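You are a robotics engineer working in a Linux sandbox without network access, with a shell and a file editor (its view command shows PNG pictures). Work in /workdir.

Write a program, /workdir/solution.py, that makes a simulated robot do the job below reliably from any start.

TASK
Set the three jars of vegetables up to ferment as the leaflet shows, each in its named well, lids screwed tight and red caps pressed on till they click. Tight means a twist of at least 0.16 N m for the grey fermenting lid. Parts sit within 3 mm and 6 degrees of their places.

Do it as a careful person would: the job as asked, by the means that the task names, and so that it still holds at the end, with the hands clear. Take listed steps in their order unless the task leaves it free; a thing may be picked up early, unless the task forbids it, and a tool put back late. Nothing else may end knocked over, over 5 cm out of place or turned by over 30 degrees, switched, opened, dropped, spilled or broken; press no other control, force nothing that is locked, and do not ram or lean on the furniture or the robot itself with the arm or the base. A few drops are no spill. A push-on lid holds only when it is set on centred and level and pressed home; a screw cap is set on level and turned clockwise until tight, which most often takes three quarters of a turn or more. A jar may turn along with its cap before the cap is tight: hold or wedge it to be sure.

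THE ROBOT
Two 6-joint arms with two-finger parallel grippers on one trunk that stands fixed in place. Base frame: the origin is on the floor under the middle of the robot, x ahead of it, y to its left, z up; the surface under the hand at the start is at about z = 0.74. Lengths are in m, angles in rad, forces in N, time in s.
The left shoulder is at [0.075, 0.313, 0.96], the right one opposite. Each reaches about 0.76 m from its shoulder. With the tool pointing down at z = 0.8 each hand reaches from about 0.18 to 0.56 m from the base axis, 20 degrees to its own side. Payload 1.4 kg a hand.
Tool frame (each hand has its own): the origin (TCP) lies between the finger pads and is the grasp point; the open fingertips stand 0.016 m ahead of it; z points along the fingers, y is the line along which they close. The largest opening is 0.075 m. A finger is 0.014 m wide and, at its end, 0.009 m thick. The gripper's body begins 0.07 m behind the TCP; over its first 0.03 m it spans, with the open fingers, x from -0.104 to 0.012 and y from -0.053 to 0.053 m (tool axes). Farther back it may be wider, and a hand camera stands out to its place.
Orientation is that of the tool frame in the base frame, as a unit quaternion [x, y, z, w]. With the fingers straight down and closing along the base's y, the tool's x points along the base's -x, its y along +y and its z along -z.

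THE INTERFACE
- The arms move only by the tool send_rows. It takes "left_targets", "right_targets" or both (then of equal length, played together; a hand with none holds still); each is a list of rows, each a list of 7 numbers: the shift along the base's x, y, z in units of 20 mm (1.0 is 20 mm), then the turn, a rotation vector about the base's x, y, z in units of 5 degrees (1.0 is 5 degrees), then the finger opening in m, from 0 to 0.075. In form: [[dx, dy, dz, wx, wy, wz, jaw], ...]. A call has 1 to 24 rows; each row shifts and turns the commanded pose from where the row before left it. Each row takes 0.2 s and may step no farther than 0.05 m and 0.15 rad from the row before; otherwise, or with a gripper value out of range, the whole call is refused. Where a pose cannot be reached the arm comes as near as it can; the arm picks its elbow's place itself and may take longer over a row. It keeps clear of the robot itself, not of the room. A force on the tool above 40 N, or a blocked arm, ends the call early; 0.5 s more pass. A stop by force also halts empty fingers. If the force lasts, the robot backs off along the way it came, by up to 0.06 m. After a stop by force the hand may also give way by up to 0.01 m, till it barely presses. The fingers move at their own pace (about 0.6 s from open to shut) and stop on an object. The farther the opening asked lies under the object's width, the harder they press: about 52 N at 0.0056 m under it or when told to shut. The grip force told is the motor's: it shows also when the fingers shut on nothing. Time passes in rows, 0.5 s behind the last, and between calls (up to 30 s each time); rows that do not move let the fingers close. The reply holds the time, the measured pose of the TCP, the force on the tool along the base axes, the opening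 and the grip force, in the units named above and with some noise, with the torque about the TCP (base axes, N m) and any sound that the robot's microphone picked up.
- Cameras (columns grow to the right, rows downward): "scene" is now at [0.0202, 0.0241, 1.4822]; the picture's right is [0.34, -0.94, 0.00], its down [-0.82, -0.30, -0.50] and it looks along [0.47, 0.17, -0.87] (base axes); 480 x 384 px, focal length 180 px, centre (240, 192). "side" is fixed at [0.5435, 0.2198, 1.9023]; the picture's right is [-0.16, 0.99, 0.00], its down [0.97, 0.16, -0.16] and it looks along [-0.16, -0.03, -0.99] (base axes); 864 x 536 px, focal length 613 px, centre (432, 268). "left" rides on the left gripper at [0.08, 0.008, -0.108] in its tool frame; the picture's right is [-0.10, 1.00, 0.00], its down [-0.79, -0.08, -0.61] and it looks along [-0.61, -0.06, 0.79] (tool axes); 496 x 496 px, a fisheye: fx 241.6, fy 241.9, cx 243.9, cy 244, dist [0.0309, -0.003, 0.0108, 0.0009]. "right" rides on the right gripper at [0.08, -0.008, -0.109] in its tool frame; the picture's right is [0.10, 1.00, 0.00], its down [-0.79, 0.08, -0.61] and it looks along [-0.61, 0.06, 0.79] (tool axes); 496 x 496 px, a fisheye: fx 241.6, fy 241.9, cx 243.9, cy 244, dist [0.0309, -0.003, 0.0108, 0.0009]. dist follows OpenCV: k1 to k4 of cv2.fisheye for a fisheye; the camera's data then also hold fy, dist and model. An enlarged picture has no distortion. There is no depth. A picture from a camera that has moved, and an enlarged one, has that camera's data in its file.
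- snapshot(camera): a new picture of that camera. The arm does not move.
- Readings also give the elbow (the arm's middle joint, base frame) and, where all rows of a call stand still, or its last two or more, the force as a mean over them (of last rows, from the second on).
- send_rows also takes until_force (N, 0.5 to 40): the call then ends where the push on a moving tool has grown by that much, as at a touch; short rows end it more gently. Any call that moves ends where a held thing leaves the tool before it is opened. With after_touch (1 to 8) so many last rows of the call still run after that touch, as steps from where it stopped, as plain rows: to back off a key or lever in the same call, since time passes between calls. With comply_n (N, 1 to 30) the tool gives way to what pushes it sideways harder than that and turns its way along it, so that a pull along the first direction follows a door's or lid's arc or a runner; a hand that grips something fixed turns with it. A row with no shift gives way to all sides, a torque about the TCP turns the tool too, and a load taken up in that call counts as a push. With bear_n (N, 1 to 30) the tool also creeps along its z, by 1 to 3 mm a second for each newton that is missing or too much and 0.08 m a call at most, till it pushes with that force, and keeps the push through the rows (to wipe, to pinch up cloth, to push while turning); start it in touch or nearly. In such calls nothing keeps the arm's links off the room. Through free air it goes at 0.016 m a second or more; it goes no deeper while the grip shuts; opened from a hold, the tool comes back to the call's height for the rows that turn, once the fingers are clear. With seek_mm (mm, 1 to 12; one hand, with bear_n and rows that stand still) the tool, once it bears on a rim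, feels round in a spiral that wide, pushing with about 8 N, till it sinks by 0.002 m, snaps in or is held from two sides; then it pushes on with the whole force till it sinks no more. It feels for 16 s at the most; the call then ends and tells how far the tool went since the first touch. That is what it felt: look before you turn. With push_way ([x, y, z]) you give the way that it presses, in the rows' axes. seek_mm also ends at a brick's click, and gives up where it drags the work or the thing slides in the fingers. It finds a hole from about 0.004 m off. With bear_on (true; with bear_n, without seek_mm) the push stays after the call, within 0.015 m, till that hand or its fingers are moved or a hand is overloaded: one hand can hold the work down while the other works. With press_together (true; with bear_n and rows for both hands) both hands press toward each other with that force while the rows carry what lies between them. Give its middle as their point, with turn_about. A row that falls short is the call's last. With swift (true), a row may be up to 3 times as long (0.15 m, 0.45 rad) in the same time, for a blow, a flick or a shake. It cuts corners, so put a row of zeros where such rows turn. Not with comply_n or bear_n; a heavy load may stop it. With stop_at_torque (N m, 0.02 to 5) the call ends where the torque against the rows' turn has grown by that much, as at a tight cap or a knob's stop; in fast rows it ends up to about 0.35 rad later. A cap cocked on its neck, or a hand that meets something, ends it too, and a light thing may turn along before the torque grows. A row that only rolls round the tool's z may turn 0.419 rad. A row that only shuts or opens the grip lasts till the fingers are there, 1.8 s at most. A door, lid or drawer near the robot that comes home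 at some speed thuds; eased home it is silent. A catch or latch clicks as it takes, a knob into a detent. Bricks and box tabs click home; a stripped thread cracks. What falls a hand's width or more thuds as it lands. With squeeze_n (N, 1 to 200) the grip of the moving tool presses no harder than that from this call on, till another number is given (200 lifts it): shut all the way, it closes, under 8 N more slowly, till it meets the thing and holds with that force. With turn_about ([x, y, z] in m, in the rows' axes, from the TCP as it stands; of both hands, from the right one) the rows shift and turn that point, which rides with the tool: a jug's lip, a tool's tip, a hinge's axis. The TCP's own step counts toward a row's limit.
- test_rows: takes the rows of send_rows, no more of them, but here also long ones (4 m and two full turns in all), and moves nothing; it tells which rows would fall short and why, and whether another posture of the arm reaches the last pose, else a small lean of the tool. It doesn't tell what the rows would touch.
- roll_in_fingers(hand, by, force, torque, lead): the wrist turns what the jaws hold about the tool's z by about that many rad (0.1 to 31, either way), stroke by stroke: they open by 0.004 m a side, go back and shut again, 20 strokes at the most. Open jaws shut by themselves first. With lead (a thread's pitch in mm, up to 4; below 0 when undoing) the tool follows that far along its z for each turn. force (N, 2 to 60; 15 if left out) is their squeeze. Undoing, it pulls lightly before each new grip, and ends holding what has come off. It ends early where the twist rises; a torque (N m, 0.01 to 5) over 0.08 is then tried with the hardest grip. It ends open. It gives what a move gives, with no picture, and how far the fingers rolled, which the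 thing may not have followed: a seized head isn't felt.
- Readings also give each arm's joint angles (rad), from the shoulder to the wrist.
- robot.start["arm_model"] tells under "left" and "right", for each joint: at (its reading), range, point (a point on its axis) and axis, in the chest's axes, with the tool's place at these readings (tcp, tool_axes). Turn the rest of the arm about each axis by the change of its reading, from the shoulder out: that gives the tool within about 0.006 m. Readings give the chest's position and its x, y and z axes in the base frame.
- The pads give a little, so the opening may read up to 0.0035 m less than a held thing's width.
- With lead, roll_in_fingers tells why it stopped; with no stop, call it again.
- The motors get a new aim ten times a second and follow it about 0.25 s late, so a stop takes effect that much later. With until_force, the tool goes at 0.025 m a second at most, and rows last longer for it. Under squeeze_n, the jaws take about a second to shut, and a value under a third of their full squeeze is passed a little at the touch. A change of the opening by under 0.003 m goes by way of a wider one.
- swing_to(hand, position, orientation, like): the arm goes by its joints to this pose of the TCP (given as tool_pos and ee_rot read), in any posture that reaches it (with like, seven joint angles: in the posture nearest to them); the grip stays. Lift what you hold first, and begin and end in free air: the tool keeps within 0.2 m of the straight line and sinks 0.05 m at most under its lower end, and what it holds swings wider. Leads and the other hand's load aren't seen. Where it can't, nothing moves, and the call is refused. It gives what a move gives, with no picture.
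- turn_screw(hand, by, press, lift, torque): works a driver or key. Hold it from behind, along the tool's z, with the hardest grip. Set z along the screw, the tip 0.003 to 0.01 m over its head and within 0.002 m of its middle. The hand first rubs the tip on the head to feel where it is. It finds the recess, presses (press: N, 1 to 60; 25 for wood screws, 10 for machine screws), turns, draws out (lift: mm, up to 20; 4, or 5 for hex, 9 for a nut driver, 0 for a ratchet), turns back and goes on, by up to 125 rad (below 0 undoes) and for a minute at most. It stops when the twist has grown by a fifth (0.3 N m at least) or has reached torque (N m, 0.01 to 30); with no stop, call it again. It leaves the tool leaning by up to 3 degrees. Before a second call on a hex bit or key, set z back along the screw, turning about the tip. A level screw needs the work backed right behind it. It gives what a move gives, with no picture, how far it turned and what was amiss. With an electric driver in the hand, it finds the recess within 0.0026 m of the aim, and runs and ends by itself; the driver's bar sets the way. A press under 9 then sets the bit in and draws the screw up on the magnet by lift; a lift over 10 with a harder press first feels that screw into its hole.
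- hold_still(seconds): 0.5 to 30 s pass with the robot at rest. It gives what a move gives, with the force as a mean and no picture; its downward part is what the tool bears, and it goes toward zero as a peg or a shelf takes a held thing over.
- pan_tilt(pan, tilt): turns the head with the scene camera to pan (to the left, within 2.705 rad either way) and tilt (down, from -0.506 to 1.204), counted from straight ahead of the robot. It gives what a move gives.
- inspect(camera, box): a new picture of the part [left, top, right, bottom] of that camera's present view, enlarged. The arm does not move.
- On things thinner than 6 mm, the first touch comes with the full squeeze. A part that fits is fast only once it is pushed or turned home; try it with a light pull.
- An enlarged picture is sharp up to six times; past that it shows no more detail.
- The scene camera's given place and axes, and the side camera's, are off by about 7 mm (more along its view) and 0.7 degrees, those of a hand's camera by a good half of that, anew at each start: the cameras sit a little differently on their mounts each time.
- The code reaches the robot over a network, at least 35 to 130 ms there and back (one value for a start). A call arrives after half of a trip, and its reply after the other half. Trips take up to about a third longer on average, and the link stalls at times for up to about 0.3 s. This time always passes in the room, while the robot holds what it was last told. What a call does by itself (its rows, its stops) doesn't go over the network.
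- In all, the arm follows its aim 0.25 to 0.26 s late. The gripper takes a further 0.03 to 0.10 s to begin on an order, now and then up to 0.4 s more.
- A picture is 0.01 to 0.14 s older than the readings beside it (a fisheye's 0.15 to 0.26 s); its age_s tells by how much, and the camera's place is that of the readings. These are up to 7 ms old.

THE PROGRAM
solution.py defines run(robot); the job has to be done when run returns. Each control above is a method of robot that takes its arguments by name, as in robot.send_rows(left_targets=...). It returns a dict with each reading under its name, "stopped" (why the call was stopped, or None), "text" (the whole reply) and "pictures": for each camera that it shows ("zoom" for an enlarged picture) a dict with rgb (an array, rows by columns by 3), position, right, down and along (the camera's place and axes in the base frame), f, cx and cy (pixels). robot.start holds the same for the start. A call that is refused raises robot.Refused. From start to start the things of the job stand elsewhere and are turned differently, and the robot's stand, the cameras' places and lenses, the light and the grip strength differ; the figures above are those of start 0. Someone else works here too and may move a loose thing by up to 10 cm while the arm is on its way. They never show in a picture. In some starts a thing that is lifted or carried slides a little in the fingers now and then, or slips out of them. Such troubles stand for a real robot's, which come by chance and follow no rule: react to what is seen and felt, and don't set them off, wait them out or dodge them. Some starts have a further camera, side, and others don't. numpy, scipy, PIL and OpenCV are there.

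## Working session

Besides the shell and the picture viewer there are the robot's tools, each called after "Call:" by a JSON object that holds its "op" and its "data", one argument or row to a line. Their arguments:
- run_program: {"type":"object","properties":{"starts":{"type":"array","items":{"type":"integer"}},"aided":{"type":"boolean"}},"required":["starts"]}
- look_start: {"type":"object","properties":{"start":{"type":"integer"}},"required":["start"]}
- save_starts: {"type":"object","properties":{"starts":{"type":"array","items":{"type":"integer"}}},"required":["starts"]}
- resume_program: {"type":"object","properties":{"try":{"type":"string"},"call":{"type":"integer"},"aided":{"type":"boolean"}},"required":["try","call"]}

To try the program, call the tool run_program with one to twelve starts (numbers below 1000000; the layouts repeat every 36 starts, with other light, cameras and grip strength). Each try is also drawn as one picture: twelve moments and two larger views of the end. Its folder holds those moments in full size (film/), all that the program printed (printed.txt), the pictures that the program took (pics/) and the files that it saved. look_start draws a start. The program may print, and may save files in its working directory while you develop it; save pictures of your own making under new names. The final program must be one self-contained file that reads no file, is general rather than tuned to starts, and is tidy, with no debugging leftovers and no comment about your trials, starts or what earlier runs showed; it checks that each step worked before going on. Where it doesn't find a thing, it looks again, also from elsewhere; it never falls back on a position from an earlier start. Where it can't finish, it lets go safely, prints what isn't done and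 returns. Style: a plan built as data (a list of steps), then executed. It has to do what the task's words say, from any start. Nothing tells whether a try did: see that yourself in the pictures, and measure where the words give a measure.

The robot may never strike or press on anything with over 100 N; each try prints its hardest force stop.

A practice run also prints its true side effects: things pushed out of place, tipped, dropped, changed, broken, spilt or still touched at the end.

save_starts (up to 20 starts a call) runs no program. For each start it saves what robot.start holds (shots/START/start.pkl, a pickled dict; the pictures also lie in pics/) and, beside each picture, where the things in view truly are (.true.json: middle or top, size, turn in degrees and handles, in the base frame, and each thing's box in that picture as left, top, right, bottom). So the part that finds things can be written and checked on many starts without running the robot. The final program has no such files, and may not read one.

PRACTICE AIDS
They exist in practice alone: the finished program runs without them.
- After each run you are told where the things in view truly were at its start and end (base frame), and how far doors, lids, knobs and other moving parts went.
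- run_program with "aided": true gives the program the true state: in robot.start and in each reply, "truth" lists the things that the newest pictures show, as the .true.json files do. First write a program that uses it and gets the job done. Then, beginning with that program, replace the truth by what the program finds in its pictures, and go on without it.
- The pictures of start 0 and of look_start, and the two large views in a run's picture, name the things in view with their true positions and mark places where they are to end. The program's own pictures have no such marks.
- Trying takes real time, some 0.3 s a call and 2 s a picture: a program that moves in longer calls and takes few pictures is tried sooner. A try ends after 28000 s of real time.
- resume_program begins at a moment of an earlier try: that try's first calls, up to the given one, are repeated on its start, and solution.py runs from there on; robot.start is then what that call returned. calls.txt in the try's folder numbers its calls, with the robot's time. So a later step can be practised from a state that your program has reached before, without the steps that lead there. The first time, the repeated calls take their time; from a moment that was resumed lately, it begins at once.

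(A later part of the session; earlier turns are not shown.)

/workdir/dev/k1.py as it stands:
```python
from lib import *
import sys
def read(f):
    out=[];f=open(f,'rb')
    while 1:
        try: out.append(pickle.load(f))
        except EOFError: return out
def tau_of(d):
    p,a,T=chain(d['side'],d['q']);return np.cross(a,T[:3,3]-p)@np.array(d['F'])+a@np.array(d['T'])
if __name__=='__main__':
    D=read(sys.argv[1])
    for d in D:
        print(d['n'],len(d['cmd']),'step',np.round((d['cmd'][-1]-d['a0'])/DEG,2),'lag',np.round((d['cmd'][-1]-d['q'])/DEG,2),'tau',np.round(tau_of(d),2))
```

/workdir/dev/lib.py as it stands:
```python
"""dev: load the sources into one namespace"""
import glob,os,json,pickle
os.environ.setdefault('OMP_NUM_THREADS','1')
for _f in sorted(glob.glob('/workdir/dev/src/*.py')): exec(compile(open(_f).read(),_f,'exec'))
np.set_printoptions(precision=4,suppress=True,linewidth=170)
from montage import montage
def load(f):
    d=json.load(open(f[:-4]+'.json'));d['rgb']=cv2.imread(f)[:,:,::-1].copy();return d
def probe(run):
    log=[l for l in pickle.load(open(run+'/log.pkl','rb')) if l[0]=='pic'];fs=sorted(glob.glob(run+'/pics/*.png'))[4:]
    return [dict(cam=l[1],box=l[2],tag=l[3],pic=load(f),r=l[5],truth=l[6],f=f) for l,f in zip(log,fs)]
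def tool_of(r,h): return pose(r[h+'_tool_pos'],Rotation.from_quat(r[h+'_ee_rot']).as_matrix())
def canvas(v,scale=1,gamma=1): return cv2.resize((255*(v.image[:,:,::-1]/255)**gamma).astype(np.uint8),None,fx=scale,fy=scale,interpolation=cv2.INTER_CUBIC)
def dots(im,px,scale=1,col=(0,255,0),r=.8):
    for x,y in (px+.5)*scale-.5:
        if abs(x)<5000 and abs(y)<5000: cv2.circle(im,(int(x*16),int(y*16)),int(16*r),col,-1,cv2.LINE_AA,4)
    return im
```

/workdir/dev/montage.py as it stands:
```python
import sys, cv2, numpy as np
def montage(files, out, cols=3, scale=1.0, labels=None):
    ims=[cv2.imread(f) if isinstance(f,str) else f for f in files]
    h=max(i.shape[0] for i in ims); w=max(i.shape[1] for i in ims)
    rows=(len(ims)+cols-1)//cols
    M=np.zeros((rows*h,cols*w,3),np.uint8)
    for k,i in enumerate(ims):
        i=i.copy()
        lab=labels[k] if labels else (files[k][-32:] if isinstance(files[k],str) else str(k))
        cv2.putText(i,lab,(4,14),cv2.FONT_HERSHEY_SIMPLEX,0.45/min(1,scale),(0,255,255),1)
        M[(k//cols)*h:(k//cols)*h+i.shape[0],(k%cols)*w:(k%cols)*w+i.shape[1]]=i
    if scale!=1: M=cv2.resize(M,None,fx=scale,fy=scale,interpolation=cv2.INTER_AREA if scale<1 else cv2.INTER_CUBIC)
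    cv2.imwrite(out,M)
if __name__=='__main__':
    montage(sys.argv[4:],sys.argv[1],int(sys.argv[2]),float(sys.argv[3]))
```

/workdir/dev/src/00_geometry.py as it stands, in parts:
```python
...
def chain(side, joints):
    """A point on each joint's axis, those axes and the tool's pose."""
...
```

```bash
cd /workdir; sed -n '203,215p;229,241p;256,286p' runs/016_start5/log.txt | cut -c1-190; cd dev; python3 - <<'E'
from k1 import *
for d in read('../runs/016_start5/data.pkl'):
    if d['n'] in (347,350,351,352,353,355,394,396,397,398,402,403): print(d['n'],'q',np.round(d['q'][:4]/DEG,1),'step',np.round((d['cmd'][-1]-d['a0'])[:4]/DEG,2),'lag',np.round((d['cmd'][-1]-d['q'])[:4]/DEG,2))
E
```

```text
  drv 493 l n32 at[356.1 287.3 985.2] miss[0.9 -1.6 0.1] F[2.5 -0.1 1.2] Tz -0.04 w 19.6  
  look 494 flo:0.90 lid:0.71 lid:0.69 lid:0.74 wel:0.90 wel:0.82 sta:0.83 wel:0.74 cap:0.97 air:0.89 air:0.81 air:0.70 
  look 495 air:0.94[-0.3 0.0 0.8] flo:0.98[0.1 -0.0 0.3]  air-true[-0.0 -0.7 0.2] lean 0.1/0 flo*-true[-0.7 -0.7 0.9] lean 1.9/1
  drv 496 l n5 at[356.8 288.9 964.1] miss[0.6 -0.3 0.8] F[0.3 -1.1 1.3] Tz 0.04 w 19.6  
  look 497 air:0.94[-0.3 0.3 -0.1] flo:0.98[-0.1 -0.0 0.1]  air-true[-0.0 -0.7 0.2] lean 0.1/0 flo*-true[-0.2 -1.1 0.1] lean 0.6/2
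  drv 498 l n3 at[357.4 288.9 953.4] miss[0.2 -0.4 0.2] F[-1.7 -0.1 -0.4] Tz 0.03 w 19.6 p0  foot 917.4 true 357 290 932 -120 4
  drv 499 l n8 at[355.4 287.9 941.5] miss[-0.9 -1.4 -0.6] F[1.9 0.1 -0.5] Tz 0.02 w 19.6 p0  foot 905.6 true 355 290 919 -120 3
  drv 500 l n1 at[355.4 288.8 941.6] miss[-1.0 -0.4 -0.6] F[1.1 0.8 -1.4] Tz -0.04 w 19.6  
  drv 501 l n1 at[355.4 288.8 941.7] miss[-0.9 -0.6 -0.5] F[1.2 -0.8 -0.9] Tz -0.02 w 19.6  
  drv 502 l n1 at[355.4 288.8 941.7] miss[-1.0 -0.6 -0.5] F[0.5 -0.4 0.1] Tz 0.01 w 19.6  
  grip 503 (0.029,) -> 28.6 f 0.2 moved[0.3 1.0 0.0]
  drv 504 l n9 at[355.3 289.7 990.7] miss[-0.3 -0.3 -0.8] F[-1.6 0.2 -1.0] Tz 0.02 w 28.6  
  look 505 air:0.96[-0.2 -0.1 0.5] flo:0.58[0.0 -0.1 2.0]  air-true[-0.0 -0.7 0.3] lean 0.1/0 flo-true[0.4 -0.9 -0.8] lean 0.1/0
  drv 519 l n25 at[355.5 190.5 981.7] miss[-2.6 -0.2 -1.2] F[3.1 -1.1 1.0] Tz 0.02 w 19.5  
  look 520 flo:0.92 flo:0.54 lid:0.82 lid:0.61 lid:0.66 wel:0.87 wel:0.72 sta:0.89 wel:0.95 cap:0.97 air:0.98 air:0.88 air:0.76 
  look 521 air:0.92[-0.4 0.6 0.8] flo:0.97[0.1 -0.1 0.3]  air-true[-1.4 -0.9 -0.2] lean 0.4/0 flo*-true[-0.8 -1.0 -0.1] lean 0.9/1
  drv 522 l n5 at[357.4 192.1 961.0] miss[0.1 0.9 0.4] F[-0.8 0.5 1.5] Tz -0.00 w 19.5  
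  look 523 air:0.91[0.1 1.9 0.2] flo:0.98[0.0 -0.0 -0.1]  air-true[-1.4 -0.9 -0.2] lean 0.3/0 flo*-true[-0.2 -1.7 -0.9] lean 0.4/1
  drv 524 l n3 at[356.8 190.0 950.6] miss[-1.3 -1.1 -0.2] F[-2.4 0.5 -0.6] Tz 0.00 w 19.5 p0  foot 916.6 true 361 191 932 127 3
  drv 525 l n9 at[355.7 192.3 940.9] miss[-1.4 0.9 1.3] F[1.7 -1.3 3.9] Tz 0.00 w 19.5 p0  foot 907.0 true 360 192 922 127 2
  drv 526 l n1 at[355.5 191.0 940.4] miss[-2.0 0.0 0.7] F[-3.3 1.3 3.3] Tz 0.01 w 19.5  
  drv 527 l n1 at[355.8 191.7 940.4] miss[-1.7 0.7 0.6] F[-3.1 1.1 4.4] Tz 0.00 w 19.5  
  drv 528 l n1 at[355.7 191.3 940.3] miss[-1.9 0.3 0.5] F[-3.2 0.8 3.9] Tz 0.00 w 19.5  
  grip 529 (0.029,) -> 28.6 f 0.0 moved[0.2 -0.4 -0.2]
  drv 530 l n9 at[357.3 191.2 988.2] miss[1.4 0.0 -1.8] F[-1.5 0.5 -1.6] Tz -0.01 w 28.7  
  look 531 air:0.97[-0.6 0.0 0.7] flo:0.54[-1.1 -1.3 2.2]  air-true[-0.4 -0.9 -0.2] lean 0.3/0 flo-true[-0.3 -0.8 -1.2] lean 1.6/3
  drv 546 r n7 at[358.5 90.3 968.1] miss[1.9 1.1 3.9] F[0.1 -0.8 -1.2] Tz 0.03 w 19.4  
  look 547 air:0.92[0.9 -0.0 0.9] flo:0.88[-0.1 -0.0 0.2]  air-true[-1.2 -1.7 0.3] lean 0.2/0 flo*-true[-1.8 -1.3 0.5] lean 1.1/0
  drv 548 r n2 at[357.2 90.9 965.9] miss[0.8 1.6 1.8] F[0.7 0.0 -0.3] Tz -0.01 w 19.4  
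  drv 549 r n1 at[357.8 89.7 965.1] miss[1.4 0.4 0.9] F[1.1 1.5 1.6] Tz -0.01 w 19.4  
  drv 550 r n1 at[355.5 89.0 962.2] miss[-0.9 -0.3 -2.0] F[1.8 1.6 0.1] Tz 0.01 w 19.4  
  drv 551 r n3 at[358.4 91.5 957.7] miss[1.5 1.8 3.4] F[-0.4 -0.2 0.2] Tz -0.01 w 19.4 p0  foot 920.7 true 363 95 937 104 1
  drv 552 r n3 at[357.0 91.0 963.4] miss[0.4 1.5 -0.8] F[0.8 1.9 -0.6] Tz 0.01 w 19.4  
  look 553 air:0.94[-0.9 0.8 1.2] flo:0.92[-0.0 0.1 0.1]  air-true[-1.2 -1.6 0.3] lean 0.2/0 flo*-true[-1.3 -0.9 -0.1] lean 0.4/2
  drv 554 r n1 at[358.5 91.8 968.4] miss[2.0 2.3 4.1] F[-3.2 -4.5 -2.2] Tz 0.01 w 19.4  
  drv 555 r n2 at[357.6 90.2 965.1] miss[0.9 0.5 0.8] F[2.3 4.6 0.5] Tz -0.03 w 19.4  
  drv 556 r n3 at[359.1 92.5 957.3] miss[1.8 2.3 3.0] F[-0.9 -2.4 -0.2] Tz 0.03 w 19.4 p0  foot 920.4 true 364 96 936 104 3
  drv 557 r n4 at[357.0 90.6 964.5] miss[0.3 0.8 0.2] F[2.2 2.7 0.0] Tz 0.01 w 19.4  
  look 558 air:0.91[-0.7 0.5 0.3] flo:0.93[0.0 0.1 -0.0]  air-true[-1.2 -1.6 0.4] lean 0.1/0 flo*-true[-1.7 -1.2 0.6] lean 0.2/2
  drv 559 r n1 at[357.7 92.4 967.8] miss[1.0 2.5 3.6] F[0.1 -1.1 -1.2] Tz 0.00 w 19.4  
  drv 560 r n2 at[357.4 89.9 965.7] miss[0.6 0.0 1.4] F[1.9 3.1 1.1] Tz 0.01 w 19.4  
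  drv 561 r n3 at[357.4 91.7 957.4] miss[0.0 1.4 3.1] F[0.3 -0.1 0.4] Tz -0.04 w 19.4 p0  foot 920.5 true 361 95 937 104 3
  drv 562 r n3 at[360.0 91.7 963.5] miss[3.3 1.9 -0.8] F[0.4 -0.5 -0.9] Tz -0.04 w 19.4  
  look 563 air:0.92[1.5 -1.0 0.1] flo:0.92[0.0 0.0 0.0]  air-true[-1.2 -1.6 0.4] lean 0.1/0 flo*-true[-1.3 -0.9 0.8] lean 0.6/2
  drv 564 r n2 at[355.7 90.4 965.2] miss[-1.0 0.5 1.0] F[2.6 3.5 0.2] Tz 0.01 w 19.4  
  drv 565 r n1 at[356.8 89.6 963.5] miss[0.0 -0.3 -0.8] F[3.3 2.6 1.0] Tz 0.00 w 19.4  
  drv 566 r n3 at[358.9 92.4 958.9] miss[1.5 2.0 4.6] F[-1.1 -1.6 -0.3] Tz 0.01 w 19.4 p0  foot 922.0 true 363 96 938 104 3
  drv 567 r n3 at[357.1 91.5 965.0] miss[0.3 1.6 0.8] F[3.3 4.0 0.7] Tz -0.01 w 19.4  
  look 568 air:0.92[-0.7 0.8 0.4] flo:0.93[-0.1 -0.1 0.1]  air-true[-1.2 -1.6 0.4] lean 0.1/0 flo*-true[-1.4 -1.7 0.1] lean 0.5/2
  drv 569 r n1 at[355.2 89.0 964.9] miss[-1.5 -1.1 0.7] F[3.4 3.7 1.5] Tz 0.02 w 19.4  
  drv 570 r n1 at[357.2 90.4 967.6] miss[0.5 0.4 3.4] F[-3.1 -3.6 -0.8] Tz 0.03 w 19.4  
  drv 571 r n1 at[358.0 91.9 965.0] miss[1.2 1.9 0.8] F[-2.5 -2.9 -2.6] Tz 0.02 w 19.4  
  drv 572 r n3 at[358.1 90.5 956.4] miss[0.8 0.0 2.1] F[-0.5 -0.4 0.3] Tz 0.05 w 19.4 p0  foot 919.6 true 362 94 935 104 3
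  drv 573 r n15 at[356.4 89.9 943.0] miss[-0.4 -0.1 -0.3] F[2.7 4.4 0.9] Tz 0.02 w 19.4 p0  foot 906.2 true 361 93 921 104 3
  grip 574 (0.029,) -> 28.7 f 0.0 moved[0.5 0.4 0.2]
TROUBLE Trouble('the right arm does not reach') at ['advance', 'fit', 'glide', 'line_to']
     ~^^^^^^^^^^^^^^
347 q [-62.7  67.   29.8  67.8] step [-27.44  47.76 -64.45  15.41] lag [-0.03 -1.58  4.01 -1.92]
350 q [-62.8  67.   28.4  68.1] step [-0.17  0.05 -1.92  0.57] lag [-0.09 -1.51  3.53 -1.65]
351 q [-62.7  67.8  26.5  69. ] step [ 0.2   0.36 -0.59  0.4 ] lag [ 0.01 -1.95  4.82 -2.19]
352 q [-62.9  68.2  26.2  70.1] step [-0.14  0.53 -1.44  0.95] lag [ 0.04 -1.78  3.63 -2.27]
353 q [-62.8  65.2  41.2  57.3] step [  0.08  -2.15  12.97 -12.01] lag [ 0.05 -0.9   1.63 -1.5 ]
355 q [-62.8  65.8  41.3  57.7] step [-0.04  0.85  0.18  0.73] lag [-0.02 -0.66  1.74 -1.18]
394 q [58.8 50.6 45.7 49.7] step [-0.19 -1.3   6.4  -5.65] lag [ 0.03 -0.62  0.5  -1.11]
396 q [59.  50.7 44.2 49.6] step [ 0.3   0.1  -1.13  0.81] lag [ 0.06 -0.66  0.85 -0.29]
397 q [59.  50.3 45.5 49.8] step [-0.2  -0.06  0.42 -0.16] lag [-0.06 -0.35 -0.01 -0.58]
398 q [59.  50.2 45.8 49.4] step [ 0.1   0.35 -0.37  0.15] lag [ 0.02  0.15 -0.75 -0.06]
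402 q [58.8 50.4 45.4 50. ] step [ 0.05  0.04  0.1  -0.05] lag [ 0.07 -0.21 -0.38 -0.09]
403 q [58.8 50.6 44.9 50.2] step [-0.04  0.23 -0.07 -0.08] lag [ 0.01 -0.19  0.06 -0.38]
```

```bash
cd /workdir/dev; cat > k3.py <<'E'
from k1 import *
D=[d for r in sys.argv[1:] for d in read(f'../runs/{r}/data.pkl')]
rows={'left':[],'right':[]}
for d in D:
    if abs(np.array(d['F'])[2])>3.5 or d['held']=='lid' or d['stop']: continue
    c=np.r_[[d['a0']],d['cmd']];mv=d['q']-d['q0']
    # direction of the last part of the motion
    sense=np.zeros(6)
    for j in range(6):
        back=c[-1,j]-c[::-1,j];k=np.nonzero(abs(back)>(.5 if j<3 else 1.2)*DEG)[0]
        if len(k): sense[j]=np.sign(back[k[0]])
    p,a,T=chain(d['side'],d['q']);mass=(T@[-.04,0,-.1,1])[:3];lev=(a*np.cross(UP,mass-p)).sum(-1)
    rows[d['side']].append(np.r_[(d['cmd'][-1]-d['q'])/DEG,sense,lev,d['q']/DEG,len(c)])
for side,R in rows.items():
    R=np.array(R)
    if not len(R): continue
    for j in range(6):
        for name,m in(('fold>60',R[:,20]>74),('fold30-60',(R[:,20]>44)&(R[:,20]<=74)),('fold<30',R[:,20]<=44)):
            m=m&(R[:,6+j]!=0)
            if m.sum()<6 or (j>3 and name!='fold>60'): continue
            A=np.c_[np.ones(m.sum()),R[m,6+j]];c=np.linalg.lstsq(A,R[m,j],rcond=None)[0]
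            print(side,j,name,m.sum(),'sag %.2f fric %.2f resid %.2f lever %.2f'%(*c,(A@c-R[m,j]).std(),R[m,12+j].mean()))
E
python3 k3.py 015_start5 016_start5
```

```text
left 0 fold>60 13 sag 0.15 fric 0.10 resid 0.12 lever 0.00
left 1 fold>60 36 sag -0.14 fric 0.31 resid 0.20 lever 0.34
left 1 fold<30 8 sag -0.91 fric -0.04 resid 0.46 lever 0.53
left 2 fold>60 33 sag 0.44 fric 0.15 resid 0.38 lever 0.26
left 2 fold<30 11 sag 2.60 fric 0.25 resid 1.16 lever 0.28
left 3 fold>60 31 sag -0.48 fric 0.46 resid 0.31 lever 0.02
left 4 fold>60 14 sag -0.09 fric 0.32 resid 0.18 lever -0.01
left 5 fold>60 14 sag 0.04 fric 0.51 resid 0.25 lever -0.00
right 0 fold>60 7 sag -0.03 fric -0.07 resid 0.04 lever 0.00
right 1 fold>60 21 sag -0.06 fric 0.27 resid 0.13 lever 0.30
right 1 fold30-60 20 sag -0.22 fric 0.33 resid 0.37 lever 0.51
right 1 fold<30 19 sag -0.83 fric 0.49 resid 0.59 lever 0.49
right 2 fold>60 17 sag 0.15 fric 0.07 resid 0.23 lever 0.23
right 2 fold30-60 20 sag 0.50 fric 0.08 resid 0.64 lever 0.31
right 2 fold<30 22 sag 1.51 fric 0.40 resid 1.02 lever 0.29
right 3 fold>60 17 sag -0.11 fric 0.47 resid 0.25 lever 0.03
right 3 fold30-60 8 sag -0.49 fric 0.49 resid 0.57 lever 0.05
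right 3 fold<30 9 sag -0.56 fric 0.82 resid 0.55 lever 0.05
right 4 fold>60 6 sag -0.24 fric 0.40 resid 0.13 lever 0.01
```

```bash
cd /workdir/dev; python3 - <<'E'
from lib import *
ims=[cv2.imread(f'../runs/016_start5/ov/{n:04d}.jpg') for n in (363,372,497,505,531,568)]
cv2.imwrite('m.png',np.vstack([np.hstack(ims[:3]),np.hstack(ims[3:])]))
E
```

```text
(no output)
```

View /workdir/dev/m.png

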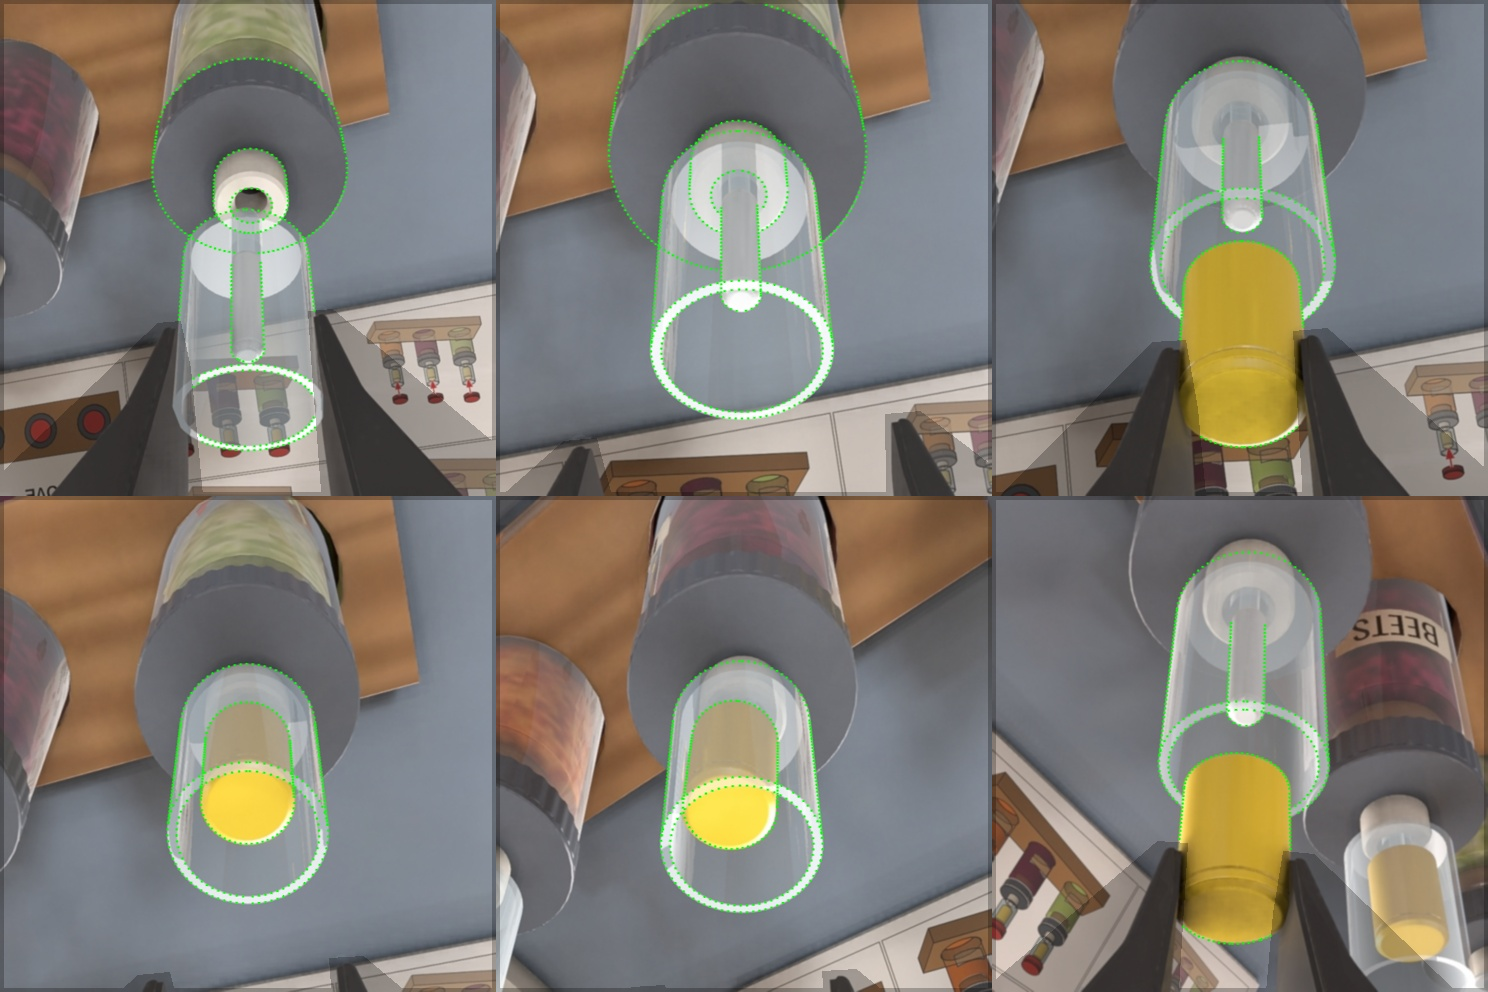

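```bash
cd /workdir; ls dev dev/src runs | head -80; wc -l dev/src/*.py; cat solution.py
```

```text
dev:
__pycache__
ba.pkl
base.py
c1.py
c2.py
c3.py
c4.py
ed.py
harness.py
k1.py
k2.py
k3.py
kin0.py
lib.py
m.png
m2.png
montage.py
p1.py
pnp0.pkl
pnp006.pkl
pnp4.pkl
rec.py
reg.pkl
s1.py
src
t1.py
t2.py
t3.py
t4.py
t5.py
t6.py
t7.py
truth.py
v1.py
vis0.py
x1.py
x2.py

dev/src:
00_geometry.py
10_shapes.py
20_view.py
30_belief.py
40_sight.py
50_arm.py
60_planner.py
70_job.py

runs:
002_start0
003_start0
004_start0
004_start4
005_start0
006_start0
007_start0
007_start4
008_start9
009_start16
010_start1
010_start12
010_start15
010_start5
010_start8
010_start9
011_start5
012_start5
013_start5
014_start5
015_start5
016_start5
  154 dev/src/00_geometry.py
  189 dev/src/10_shapes.py
  154 dev/src/20_view.py
  168 dev/src/30_belief.py
  424 dev/src/40_sight.py
  145 dev/src/50_arm.py
  226 dev/src/60_planner.py
  312 dev/src/70_job.py
 1772 total
import sys; sys.path.insert(0,'/workdir/dev')
from harness import *
CK='/workdir/runs/015_start5/ck_0290.pkl'
STOP.append(1)
def run(robot):
    W=start(robot,CK if robot.start['clock']>0 else None)
    try:
        if robot.start['clock']==0: W.survey()
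        for step in make_plan(): W.carry_out(step)
    except BaseException as e: log(traceback.format_exc()[-600:]);print(repr(e))
```

```bash
cd /workdir/dev; cat src/00_geometry.py src/10_shapes.py
```

```text
"""Sets three jars of vegetables up to ferment: jars, weights, lids, airlocks, floats, caps.

Things are found by fitting their outlines to the pictures. One Kalman filter holds their poses
together with the errors of the arms and of the cameras' mounts, so that each look serves both.
The job itself is the list of steps from make_plan(), which run() carries out.
"""
import copy
import itertools
from dataclasses import dataclass

import cv2
import numpy as np
from numpy.linalg import norm
from scipy.spatial.transform import Rotation

MM = 1e-3
DEG = np.pi / 180
TABLE_Z = 0.74
UP = np.array([0.0, 0.0, 1.0])


class Trouble(Exception):
    """A step did not go as it should; the text says what was seen or felt."""


# ---------------------------------------------------------------------------- geometry

def unit(v):
    return v / (norm(v, axis=-1, keepdims=True) + 1e-12)


def pose(place=(0.0, 0.0, 0.0), axes=np.eye(3)):
    """Homogeneous transform; both parts may have leading dimensions."""
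    place, axes = np.asarray(place, float), np.asarray(axes, float)
    out = np.zeros(np.broadcast_shapes(place.shape[:-1], axes.shape[:-2]) + (4, 4))
    out[..., :3, :3], out[..., :3, 3], out[..., 3, 3] = axes, place, 1.0
    return out


def turn(rotvec):
    rotvec = np.asarray(rotvec, float)
    return Rotation.from_rotvec(rotvec.reshape(-1, 3)).as_matrix().reshape(rotvec.shape + (3,))


def rotvec_of(axes):
    return Rotation.from_matrix(axes).as_rotvec()


def nudge(twist):
    """Transform for a small shift and turn."""
    return pose(twist[..., :3], turn(twist[..., 3:]))


def spin(angle):
    return pose(axes=turn(np.asarray(angle, float)[..., None] * UP))


def inverse(frame):
    axes = np.swapaxes(frame[..., :3, :3], -1, -2)
    return pose(-(axes @ frame[..., :3, 3:])[..., 0], axes)


def carry(frame, points):
    """Points (rows) given in a frame, expressed outside it."""
    if frame.ndim == 2:
        return points @ frame[:3, :3].T + frame[:3, 3]
    rows = frame[..., :3, :].reshape(-1, 4) @ np.c_[points, np.ones(len(points))].T
    return np.swapaxes(rows.reshape(frame.shape[:-2] + (3, len(points))), -1, -2)


def adjoint(frame):
    """Matrix that expresses a twist given in a frame outside it."""
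    axes = frame[:3, :3]
    return np.block([[axes, np.cross(frame[:3, 3], axes.T).T], [np.zeros((3, 3)), axes]])


def lean(frame):
    """Angle between a frame's z and the vertical."""
    return np.arccos(np.clip(frame[..., 2, 2], -1, 1))


def raised(frame, height):
    return pose(np.asarray(height, float)[..., None] * UP) @ frame


def grid(*ranges):
    return np.stack(np.meshgrid(*ranges, indexing="ij"), -1).reshape(-1, len(ranges))


def span(half, step):
    count = int(np.ceil(half / step))
    return np.arange(-count, count + 1) * step


def pointing(heading, tilt):
    """Tool axes with the fingers leaning by tilt from straight down toward heading."""
    lean_axes = turn(np.asarray(tilt, float)[..., None] * np.array([0.0, -1.0, 0.0]))
    return spin(heading)[..., :3, :3] @ lean_axes @ np.diag([-1.0, 1.0, -1.0])


# ---------------------------------------------------------------------------- kinematics

UPPER_ARM, FOREARM, FOREARM_BEND = 0.264, np.hypot(0.245, 0.06), np.arctan2(0.06, 0.245)
SHOULDER_OUT, WRIST_LINK = 0.02, 0.074
WRIST_IN_TOOL = np.array([-0.0439, 0.0, -0.1663])
ARM_FOOT = {"left": np.array([0.06, 0.3, 0.96]), "right": np.array([0.06, -0.3, 0.96])}
# Joints as used here: swing, shoulder, elbow, wrist pitch, wrist yaw, roll, alike for both arms.
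JOINT_LOW = np.array([-2.5, -1.5, FOREARM_BEND + 0.2, -1.5, -1.35, -2.02])
JOINT_HIGH = np.array([2.5, 2.02, 2.9, 1.5, 1.35, 2.02])


def chain(side, joints):
    """A point on each joint's axis, those axes and the tool's pose."""
    swing, shoulder, elbow, bend, yaw, roll = np.moveaxis(joints[..., None], -2, 0)
    out = np.concatenate([np.cos(swing), np.sin(swing), 0 * swing], -1)
    across = np.cross(UP, out)
    fore, pitch = shoulder + elbow - FOREARM_BEND, shoulder + elbow + bend - np.pi / 2
    link = np.cos(pitch) * out - np.sin(pitch) * UP
    back = -np.sin(pitch) * out - np.cos(pitch) * UP
    z = np.cos(yaw) * link + np.sin(yaw) * across
    x = np.cos(roll) * back + np.sin(roll) * np.cross(z, back)
    steps = [ARM_FOOT[side] + 0 * out, SHOULDER_OUT * out,
             UPPER_ARM * (np.sin(shoulder) * out + np.cos(shoulder) * UP),
             FOREARM * (np.sin(fore) * out + np.cos(fore) * UP), WRIST_LINK * link, 0 * out]
    points = np.cumsum(np.stack(steps, -2), -2)
    axes = np.stack([UP + 0 * out, across, across, across, -back, z], -2)
    tool = np.stack([x, np.cross(z, x), z], -1)
    return points, axes, pose(points[..., 5, :] - tool @ WRIST_IN_TOOL, tool)


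def solve_joints(side, tool):
    """Joints for a tool pose; the elbow is straight where the pose is too far."""
    x, z = tool[..., :3, 0], tool[..., :3, 2]
    wrist = tool[..., :3, 3] + tool[..., :3, :3] @ WRIST_IN_TOOL - ARM_FOOT[side]
    swing = np.arctan2(wrist[..., 1], wrist[..., 0])
    out = np.stack([np.cos(swing), np.sin(swing), 0 * swing], -1)
    pitch = np.arctan2(-z[..., 2], (z * out).sum(-1))
    yaw = np.arcsin(np.clip((z * np.cross(UP, out)).sum(-1), -1, 1))
    ahead = (wrist * out).sum(-1) - SHOULDER_OUT - WRIST_LINK * np.cos(pitch)
    above = wrist[..., 2] + WRIST_LINK * np.sin(pitch)
    fold = np.arccos(np.clip((ahead ** 2 + above ** 2 - UPPER_ARM ** 2 - FOREARM ** 2)
                             / (2 * UPPER_ARM * FOREARM), -1, 1))
    shoulder = np.arctan2(ahead, above) - np.arctan2(FOREARM * np.sin(fold), UPPER_ARM + FOREARM * np.cos(fold))
    elbow = fold + FOREARM_BEND
    back = -np.sin(pitch)[..., None] * out - np.cos(pitch)[..., None] * UP
    roll = np.arctan2((x * np.cross(z, back)).sum(-1), (x * back).sum(-1))
    return np.stack([swing, shoulder, elbow, pitch - shoulder - elbow + np.pi / 2, yaw, roll], -1)


def joint_room(joints):
    """Angle left to the nearest joint limit; negative beyond it."""
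    return np.minimum(joints - JOINT_LOW, JOINT_HIGH - joints).min(-1)


# ---------------------------------------------------------------------------- shapes

@dataclass
class Lathe:
    """A surface of revolution: (radius, height) in mm from the bottom up."""
    profile: tuple
    solid: bool = True
    rings: tuple = ()     # corners whose whole circle shows
    hidden: tuple = ()    # corners whose circle does not show


@dataclass
class Shape:
    height: float
    lathes: tuple = ()
    prism: tuple = ()     # length along y and the cross-section's corners (x, z), in mm
    bodies: tuple = ()    # cylinders (radius, bottom, top) in mm that fill the thing out
    dye: tuple = ()       # points in mm that show its colour


def ring(radius, height, count=12):
    return tuple((radius * np.cos(a), radius * np.sin(a), height) for a in np.arange(count) * 2 * np.pi / count)


def block(length, width, height):
    return length, ((-width / 2, 0), (width / 2, 0), (width / 2, height), (-width / 2, height))


SHAPES = {
    "jar": Shape(0.105, (Lathe(((25.4, 2.8), (25.4, 72))), Lathe(((25.1, 104.9),), False, (0,)),
                         Lathe(((22.45, 104.9),), False, (0,))), bodies=((29, 0, 105),), dye=ring(17, 66)),
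    "weight": Shape(0.0293, (Lathe(((20.55, 0.3), (20.55, 8.7), (19.4, 11.3))),
                             Lathe(((6.85, 11.3), (6.85, 27.7), (4.9, 29.3)), hidden=(0,))),
                    bodies=((20.6, 0, 11), (7, 11, 29.3)), dye=ring(15, 6)),
    "lid": Shape(0.0278, (Lathe(((29.7, 0), (29.7, 15.2))), Lathe(((11, 15.5), (11, 26.7), (10.1, 27.8))),
                          Lathe(((6.2, 27.8),), False, (0,))), bodies=((30, 0, 15.5), (11, 15.5, 28)), dye=ring(25, 8)),
    "airlock": Shape(0.068, (Lathe(((16.9, 18.5), (16.9, 68)), False, (1,)), Lathe(((15, 68),), False, (0,)),
                             Lathe(((3.95, 19.3), (3.95, 50.5), (2.6, 51.8)), hidden=(0,))),
                     bodies=((4, 0, 18), (17, 18, 68))),
    "float": Shape(0.03, (Lathe(((10.45, 0), (10.45, 29), (9.3, 29.9))),), bodies=((10.5, 0, 30),), dye=ring(6, 18)),
    "cap": Shape(0.012, (Lathe(((20.4, 0), (20.4, 11.4), (19.3, 12))),), bodies=((20.5, 0, 12),), dye=ring(14, 7)),
    "well": Shape(0.0177, (Lathe(((30.2, 17.7),), False, (0,)),)),
    "stand": Shape(0.028, prism=block(300, 92, 27.7),
                   dye=tuple(itertools.product((-34, 34), (-138, -50, 50, 138), (27.7,)))),
    "rack": Shape(0.017, prism=block(200, 50, 17), dye=tuple(itertools.product((-15, 15), (-88, -30, 30, 88), (17,)))),
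    "leaflet": Shape(0.265, prism=(420, ((0, 0), (120, 0), (144, 265))),
                     dye=tuple((144 * up, y, 265 * up) for up in (0.05, 0.3, 0.58, 0.85) for y in (-195, -75, 75, 195))),
}
WELL_FLOOR, WELL_PITCH = 0.010, 0.1
VEGETABLES = ("kraut", "beet", "carrot")
# Colours against the table's: log red/green, log blue/green and log brightness.
COLOURS = {
    "kraut": (0.05, -0.6, 0.12), "beet": (0.68, 0.08, -0.9), "carrot": (0.66, -0.76, -0.25),
    "weight": (0.34, -0.3, -0.44), "lid": (0.07, -0.04, -0.62), "float": (0.28, -1.16, 0.15),
    "cap": (1.16, -0.2, -0.8), "stand": (0.43, -0.51, -0.12), "rack": (0.14, -0.2, 0.36), "leaflet": (0.15, -0.2, 0.25),
}


def lathe_outline(lathe, eye, step):
    """Points and tangents of a lathe's outline as seen from eye."""
    profile = np.array(lathe.profile, float) * MM
    facing, away = np.arctan2(eye[1], eye[0]), max(np.hypot(eye[0], eye[1]), 1e-6)
    rises = np.diff(profile, axis=0)
    grazing = np.arccos(np.clip((profile[:-1, 0] + rises[:, 0] * (eye[2] - profile[:-1, 1]) / rises[:, 1]) / away, -1, 1))
    seen = [np.pi * (eye[2] < profile[0, 1]), *grazing, np.pi * (eye[2] > profile[-1, 1])]
    for corner, (radius, height) in enumerate(profile):
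        low, high = sorted(seen[corner:corner + 2])
        low *= corner not in lathe.rings
        count = int((high - low) * radius / min(step, radius / 4) + 0.5) * (corner not in lathe.hidden)
        arc = low + (high - low) * (np.arange(count) + 0.5) / max(count, 1)
        arc = facing + np.r_[arc, -arc]
        yield np.c_[radius * np.cos(arc), radius * np.sin(arc), height + 0 * arc, -np.sin(arc), np.cos(arc), 0 * arc]
    for start, rise, angle in zip(profile, rises, grazing):
        count = int(norm(rise) / step) * (0 < angle < np.pi)
        line = start + rise * (np.arange(count)[:, None] + 0.5) / max(count, 1)
        for way in (facing - angle, facing + angle):
            plane = np.array([[np.cos(way), np.sin(way), 0], [0, 0, 1]])
            yield np.c_[line @ plane, np.tile(unit(rise) @ plane, (count, 1))]


def line_outline(start, end, step):
    count = max(int(norm(end - start) / step), 1)
    points = start + (end - start) * (np.arange(count)[:, None] + 0.5) / count
    return np.c_[points, np.tile(unit(end - start), (count, 1))]


def prism_faces(prism):
    """Outward normals and offsets of a prism's faces: the long ones, then the two ends."""
    section = np.insert(np.array(prism[1], float) * MM, 1, 0, axis=1)
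    normals = unit(np.cross([0, 1, 0], np.roll(section, -1, 0) - section))
    offsets = np.r_[(normals * section).sum(1), [prism[0] * MM / 2] * 2]
    return section, np.r_[normals, [[0, -1, 0], [0, 1, 0]]], offsets


def prism_outline(prism, eye, step):
    section, normals, offsets = prism_faces(prism)
    shows = normals @ eye > offsets
    ends = normals[-2:] * offsets[-1]
    for face, (corner, following) in enumerate(zip(section, np.roll(section, -1, 0))):
        if shows[face] or shows[(face - 1) % len(section)]:
            yield line_outline(corner + ends[0], corner + ends[1], step)
        for end, end_shows in zip(ends, shows[-2:]):
            if shows[face] or end_shows:
                yield line_outline(corner + end, following + end, step)


def behind_cylinder(points, eye, radius, bottom, top):
    ray = eye - points
    a = (ray[:, :2] ** 2).sum(1) + 1e-12
    b = (points[:, :2] * ray[:, :2]).sum(1)
    square = b * b - a * ((points[:, :2] ** 2).sum(1) - radius ** 2)
    root = np.sqrt(np.maximum(square, 0))
    cuts = (np.array([[bottom], [top]]) - points[:, 2]) / (ray[:, 2] + 1e-12)
    enter = np.maximum(np.maximum((-b - root) / a, cuts.min(0)), 0)
    return (square > 0) & (enter < np.minimum(np.minimum((root - b) / a, cuts.max(0)), 1))


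def behind_prism(points, eye, prism):
    _, normals, offsets = prism_faces(prism)
    rate = (eye - points) @ normals.T + 1e-12
    cuts = (offsets - points @ normals.T) / rate
    return np.where(rate < 0, cuts, 0).max(1).clip(0) < np.where(rate > 0, cuts, 1).min(1).clip(None, 1)


def outline(shape, eye, step):
    """Rows of point and tangent on all edges that a shape shows to eye, in its own frame."""
    if shape.prism:
        return np.concatenate(list(prism_outline(shape.prism, eye, 3 * step)))
    parts = []
    for lathe in shape.lathes:
        rows = np.concatenate(list(lathe_outline(lathe, eye, step)))
        for other in shape.lathes:
            if other.solid and other is not lathe:
                (radius, bottom), top = other.profile[0], other.profile[-1][1]
                rows = rows[~behind_cylinder(rows[:, :3], eye, (radius - 0.3) * MM, (bottom + 0.3) * MM, (top - 0.3) * MM)]
        parts.append(rows)
    return np.concatenate(parts)


def hidden_by(shape, points, eye):
    """Which points a shape hides from eye, all in its frame."""
    points = points + 1.5 * MM * unit(eye - points)
    if shape.prism:
        return behind_prism(points, eye, shape.prism)
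    hidden = np.zeros(len(points), bool)
    for lathe in shape.lathes:
        if lathe.solid:
            (radius, bottom), top = lathe.profile[0], lathe.profile[-1][1]
            hidden |= behind_cylinder(points, eye, (radius + 0.7) * MM, bottom * MM, (top + 0.7) * MM)
    return hidden


def hull_of(shape):
    """Corners of a hull round a shape."""
    if shape.prism:
        return np.array([(x, y, z) for x, z in shape.prism[1] for y in (-shape.prism[0] / 2, shape.prism[0] / 2)]) * MM
    return np.array([point for radius, *heights in shape.bodies for z in heights for point in ring(radius, z)]).reshape(-1, 3) * MM


def shape_distance(shape, points):
    """Signed distance from points in a shape's frame to it."""
    if shape.prism:
        _, normals, offsets = prism_faces(shape.prism)
        over = points @ normals.T - offsets
        return np.where(over.max(-1) > 0, norm(over.clip(0), axis=-1), over.max(-1))
    radial, height = np.hypot(points[..., 0], points[..., 1]), points[..., 2]
    nearest = np.full(radial.shape, np.inf)
    for radius, bottom, top in np.array(shape.bodies).reshape(-1, 3) * MM:
        out, over = radial - radius, np.maximum(bottom - height, height - top)
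        nearest = np.minimum(nearest, np.hypot(out.clip(0), over.clip(0)) + np.maximum(out, over).clip(None, 0))
    return nearest


# The gripper in its tool frame, in mm; a finger's y counts from its inner face.
FINGER_EDGES = (((6, 0, 16), (-6, 0, 16), (-30, 0.8, -10.4)), ((6, 3, 16), (6, 7.65, -10.6), (6, 12.8, -23)))
FINGER_HULL = ((7, -1, 17), (-7, -1, 17), (7, 4.5, 17), (-32, -1, -10), (-106, -1, -48), (8, -1, -60),
               (7, 11, -10), (8, 33, -42), (8, 33, -60))
PALM_HULL = tuple(itertools.product((-105, 14), (-62, 62), (-50, -125)))


def on_finger(corners, opening, way):
    return (np.array(corners) * MM + [0, opening / 2, 0]) * [1, way, 1]


def finger_outline(opening):
    lines = [on_finger(edge, opening, way) for edge in FINGER_EDGES for way in (-1, 1)]
    return np.concatenate([line_outline(start, end, 0.7 * MM)[1:-1] for line in lines for start, end in zip(line, line[1:])])
```

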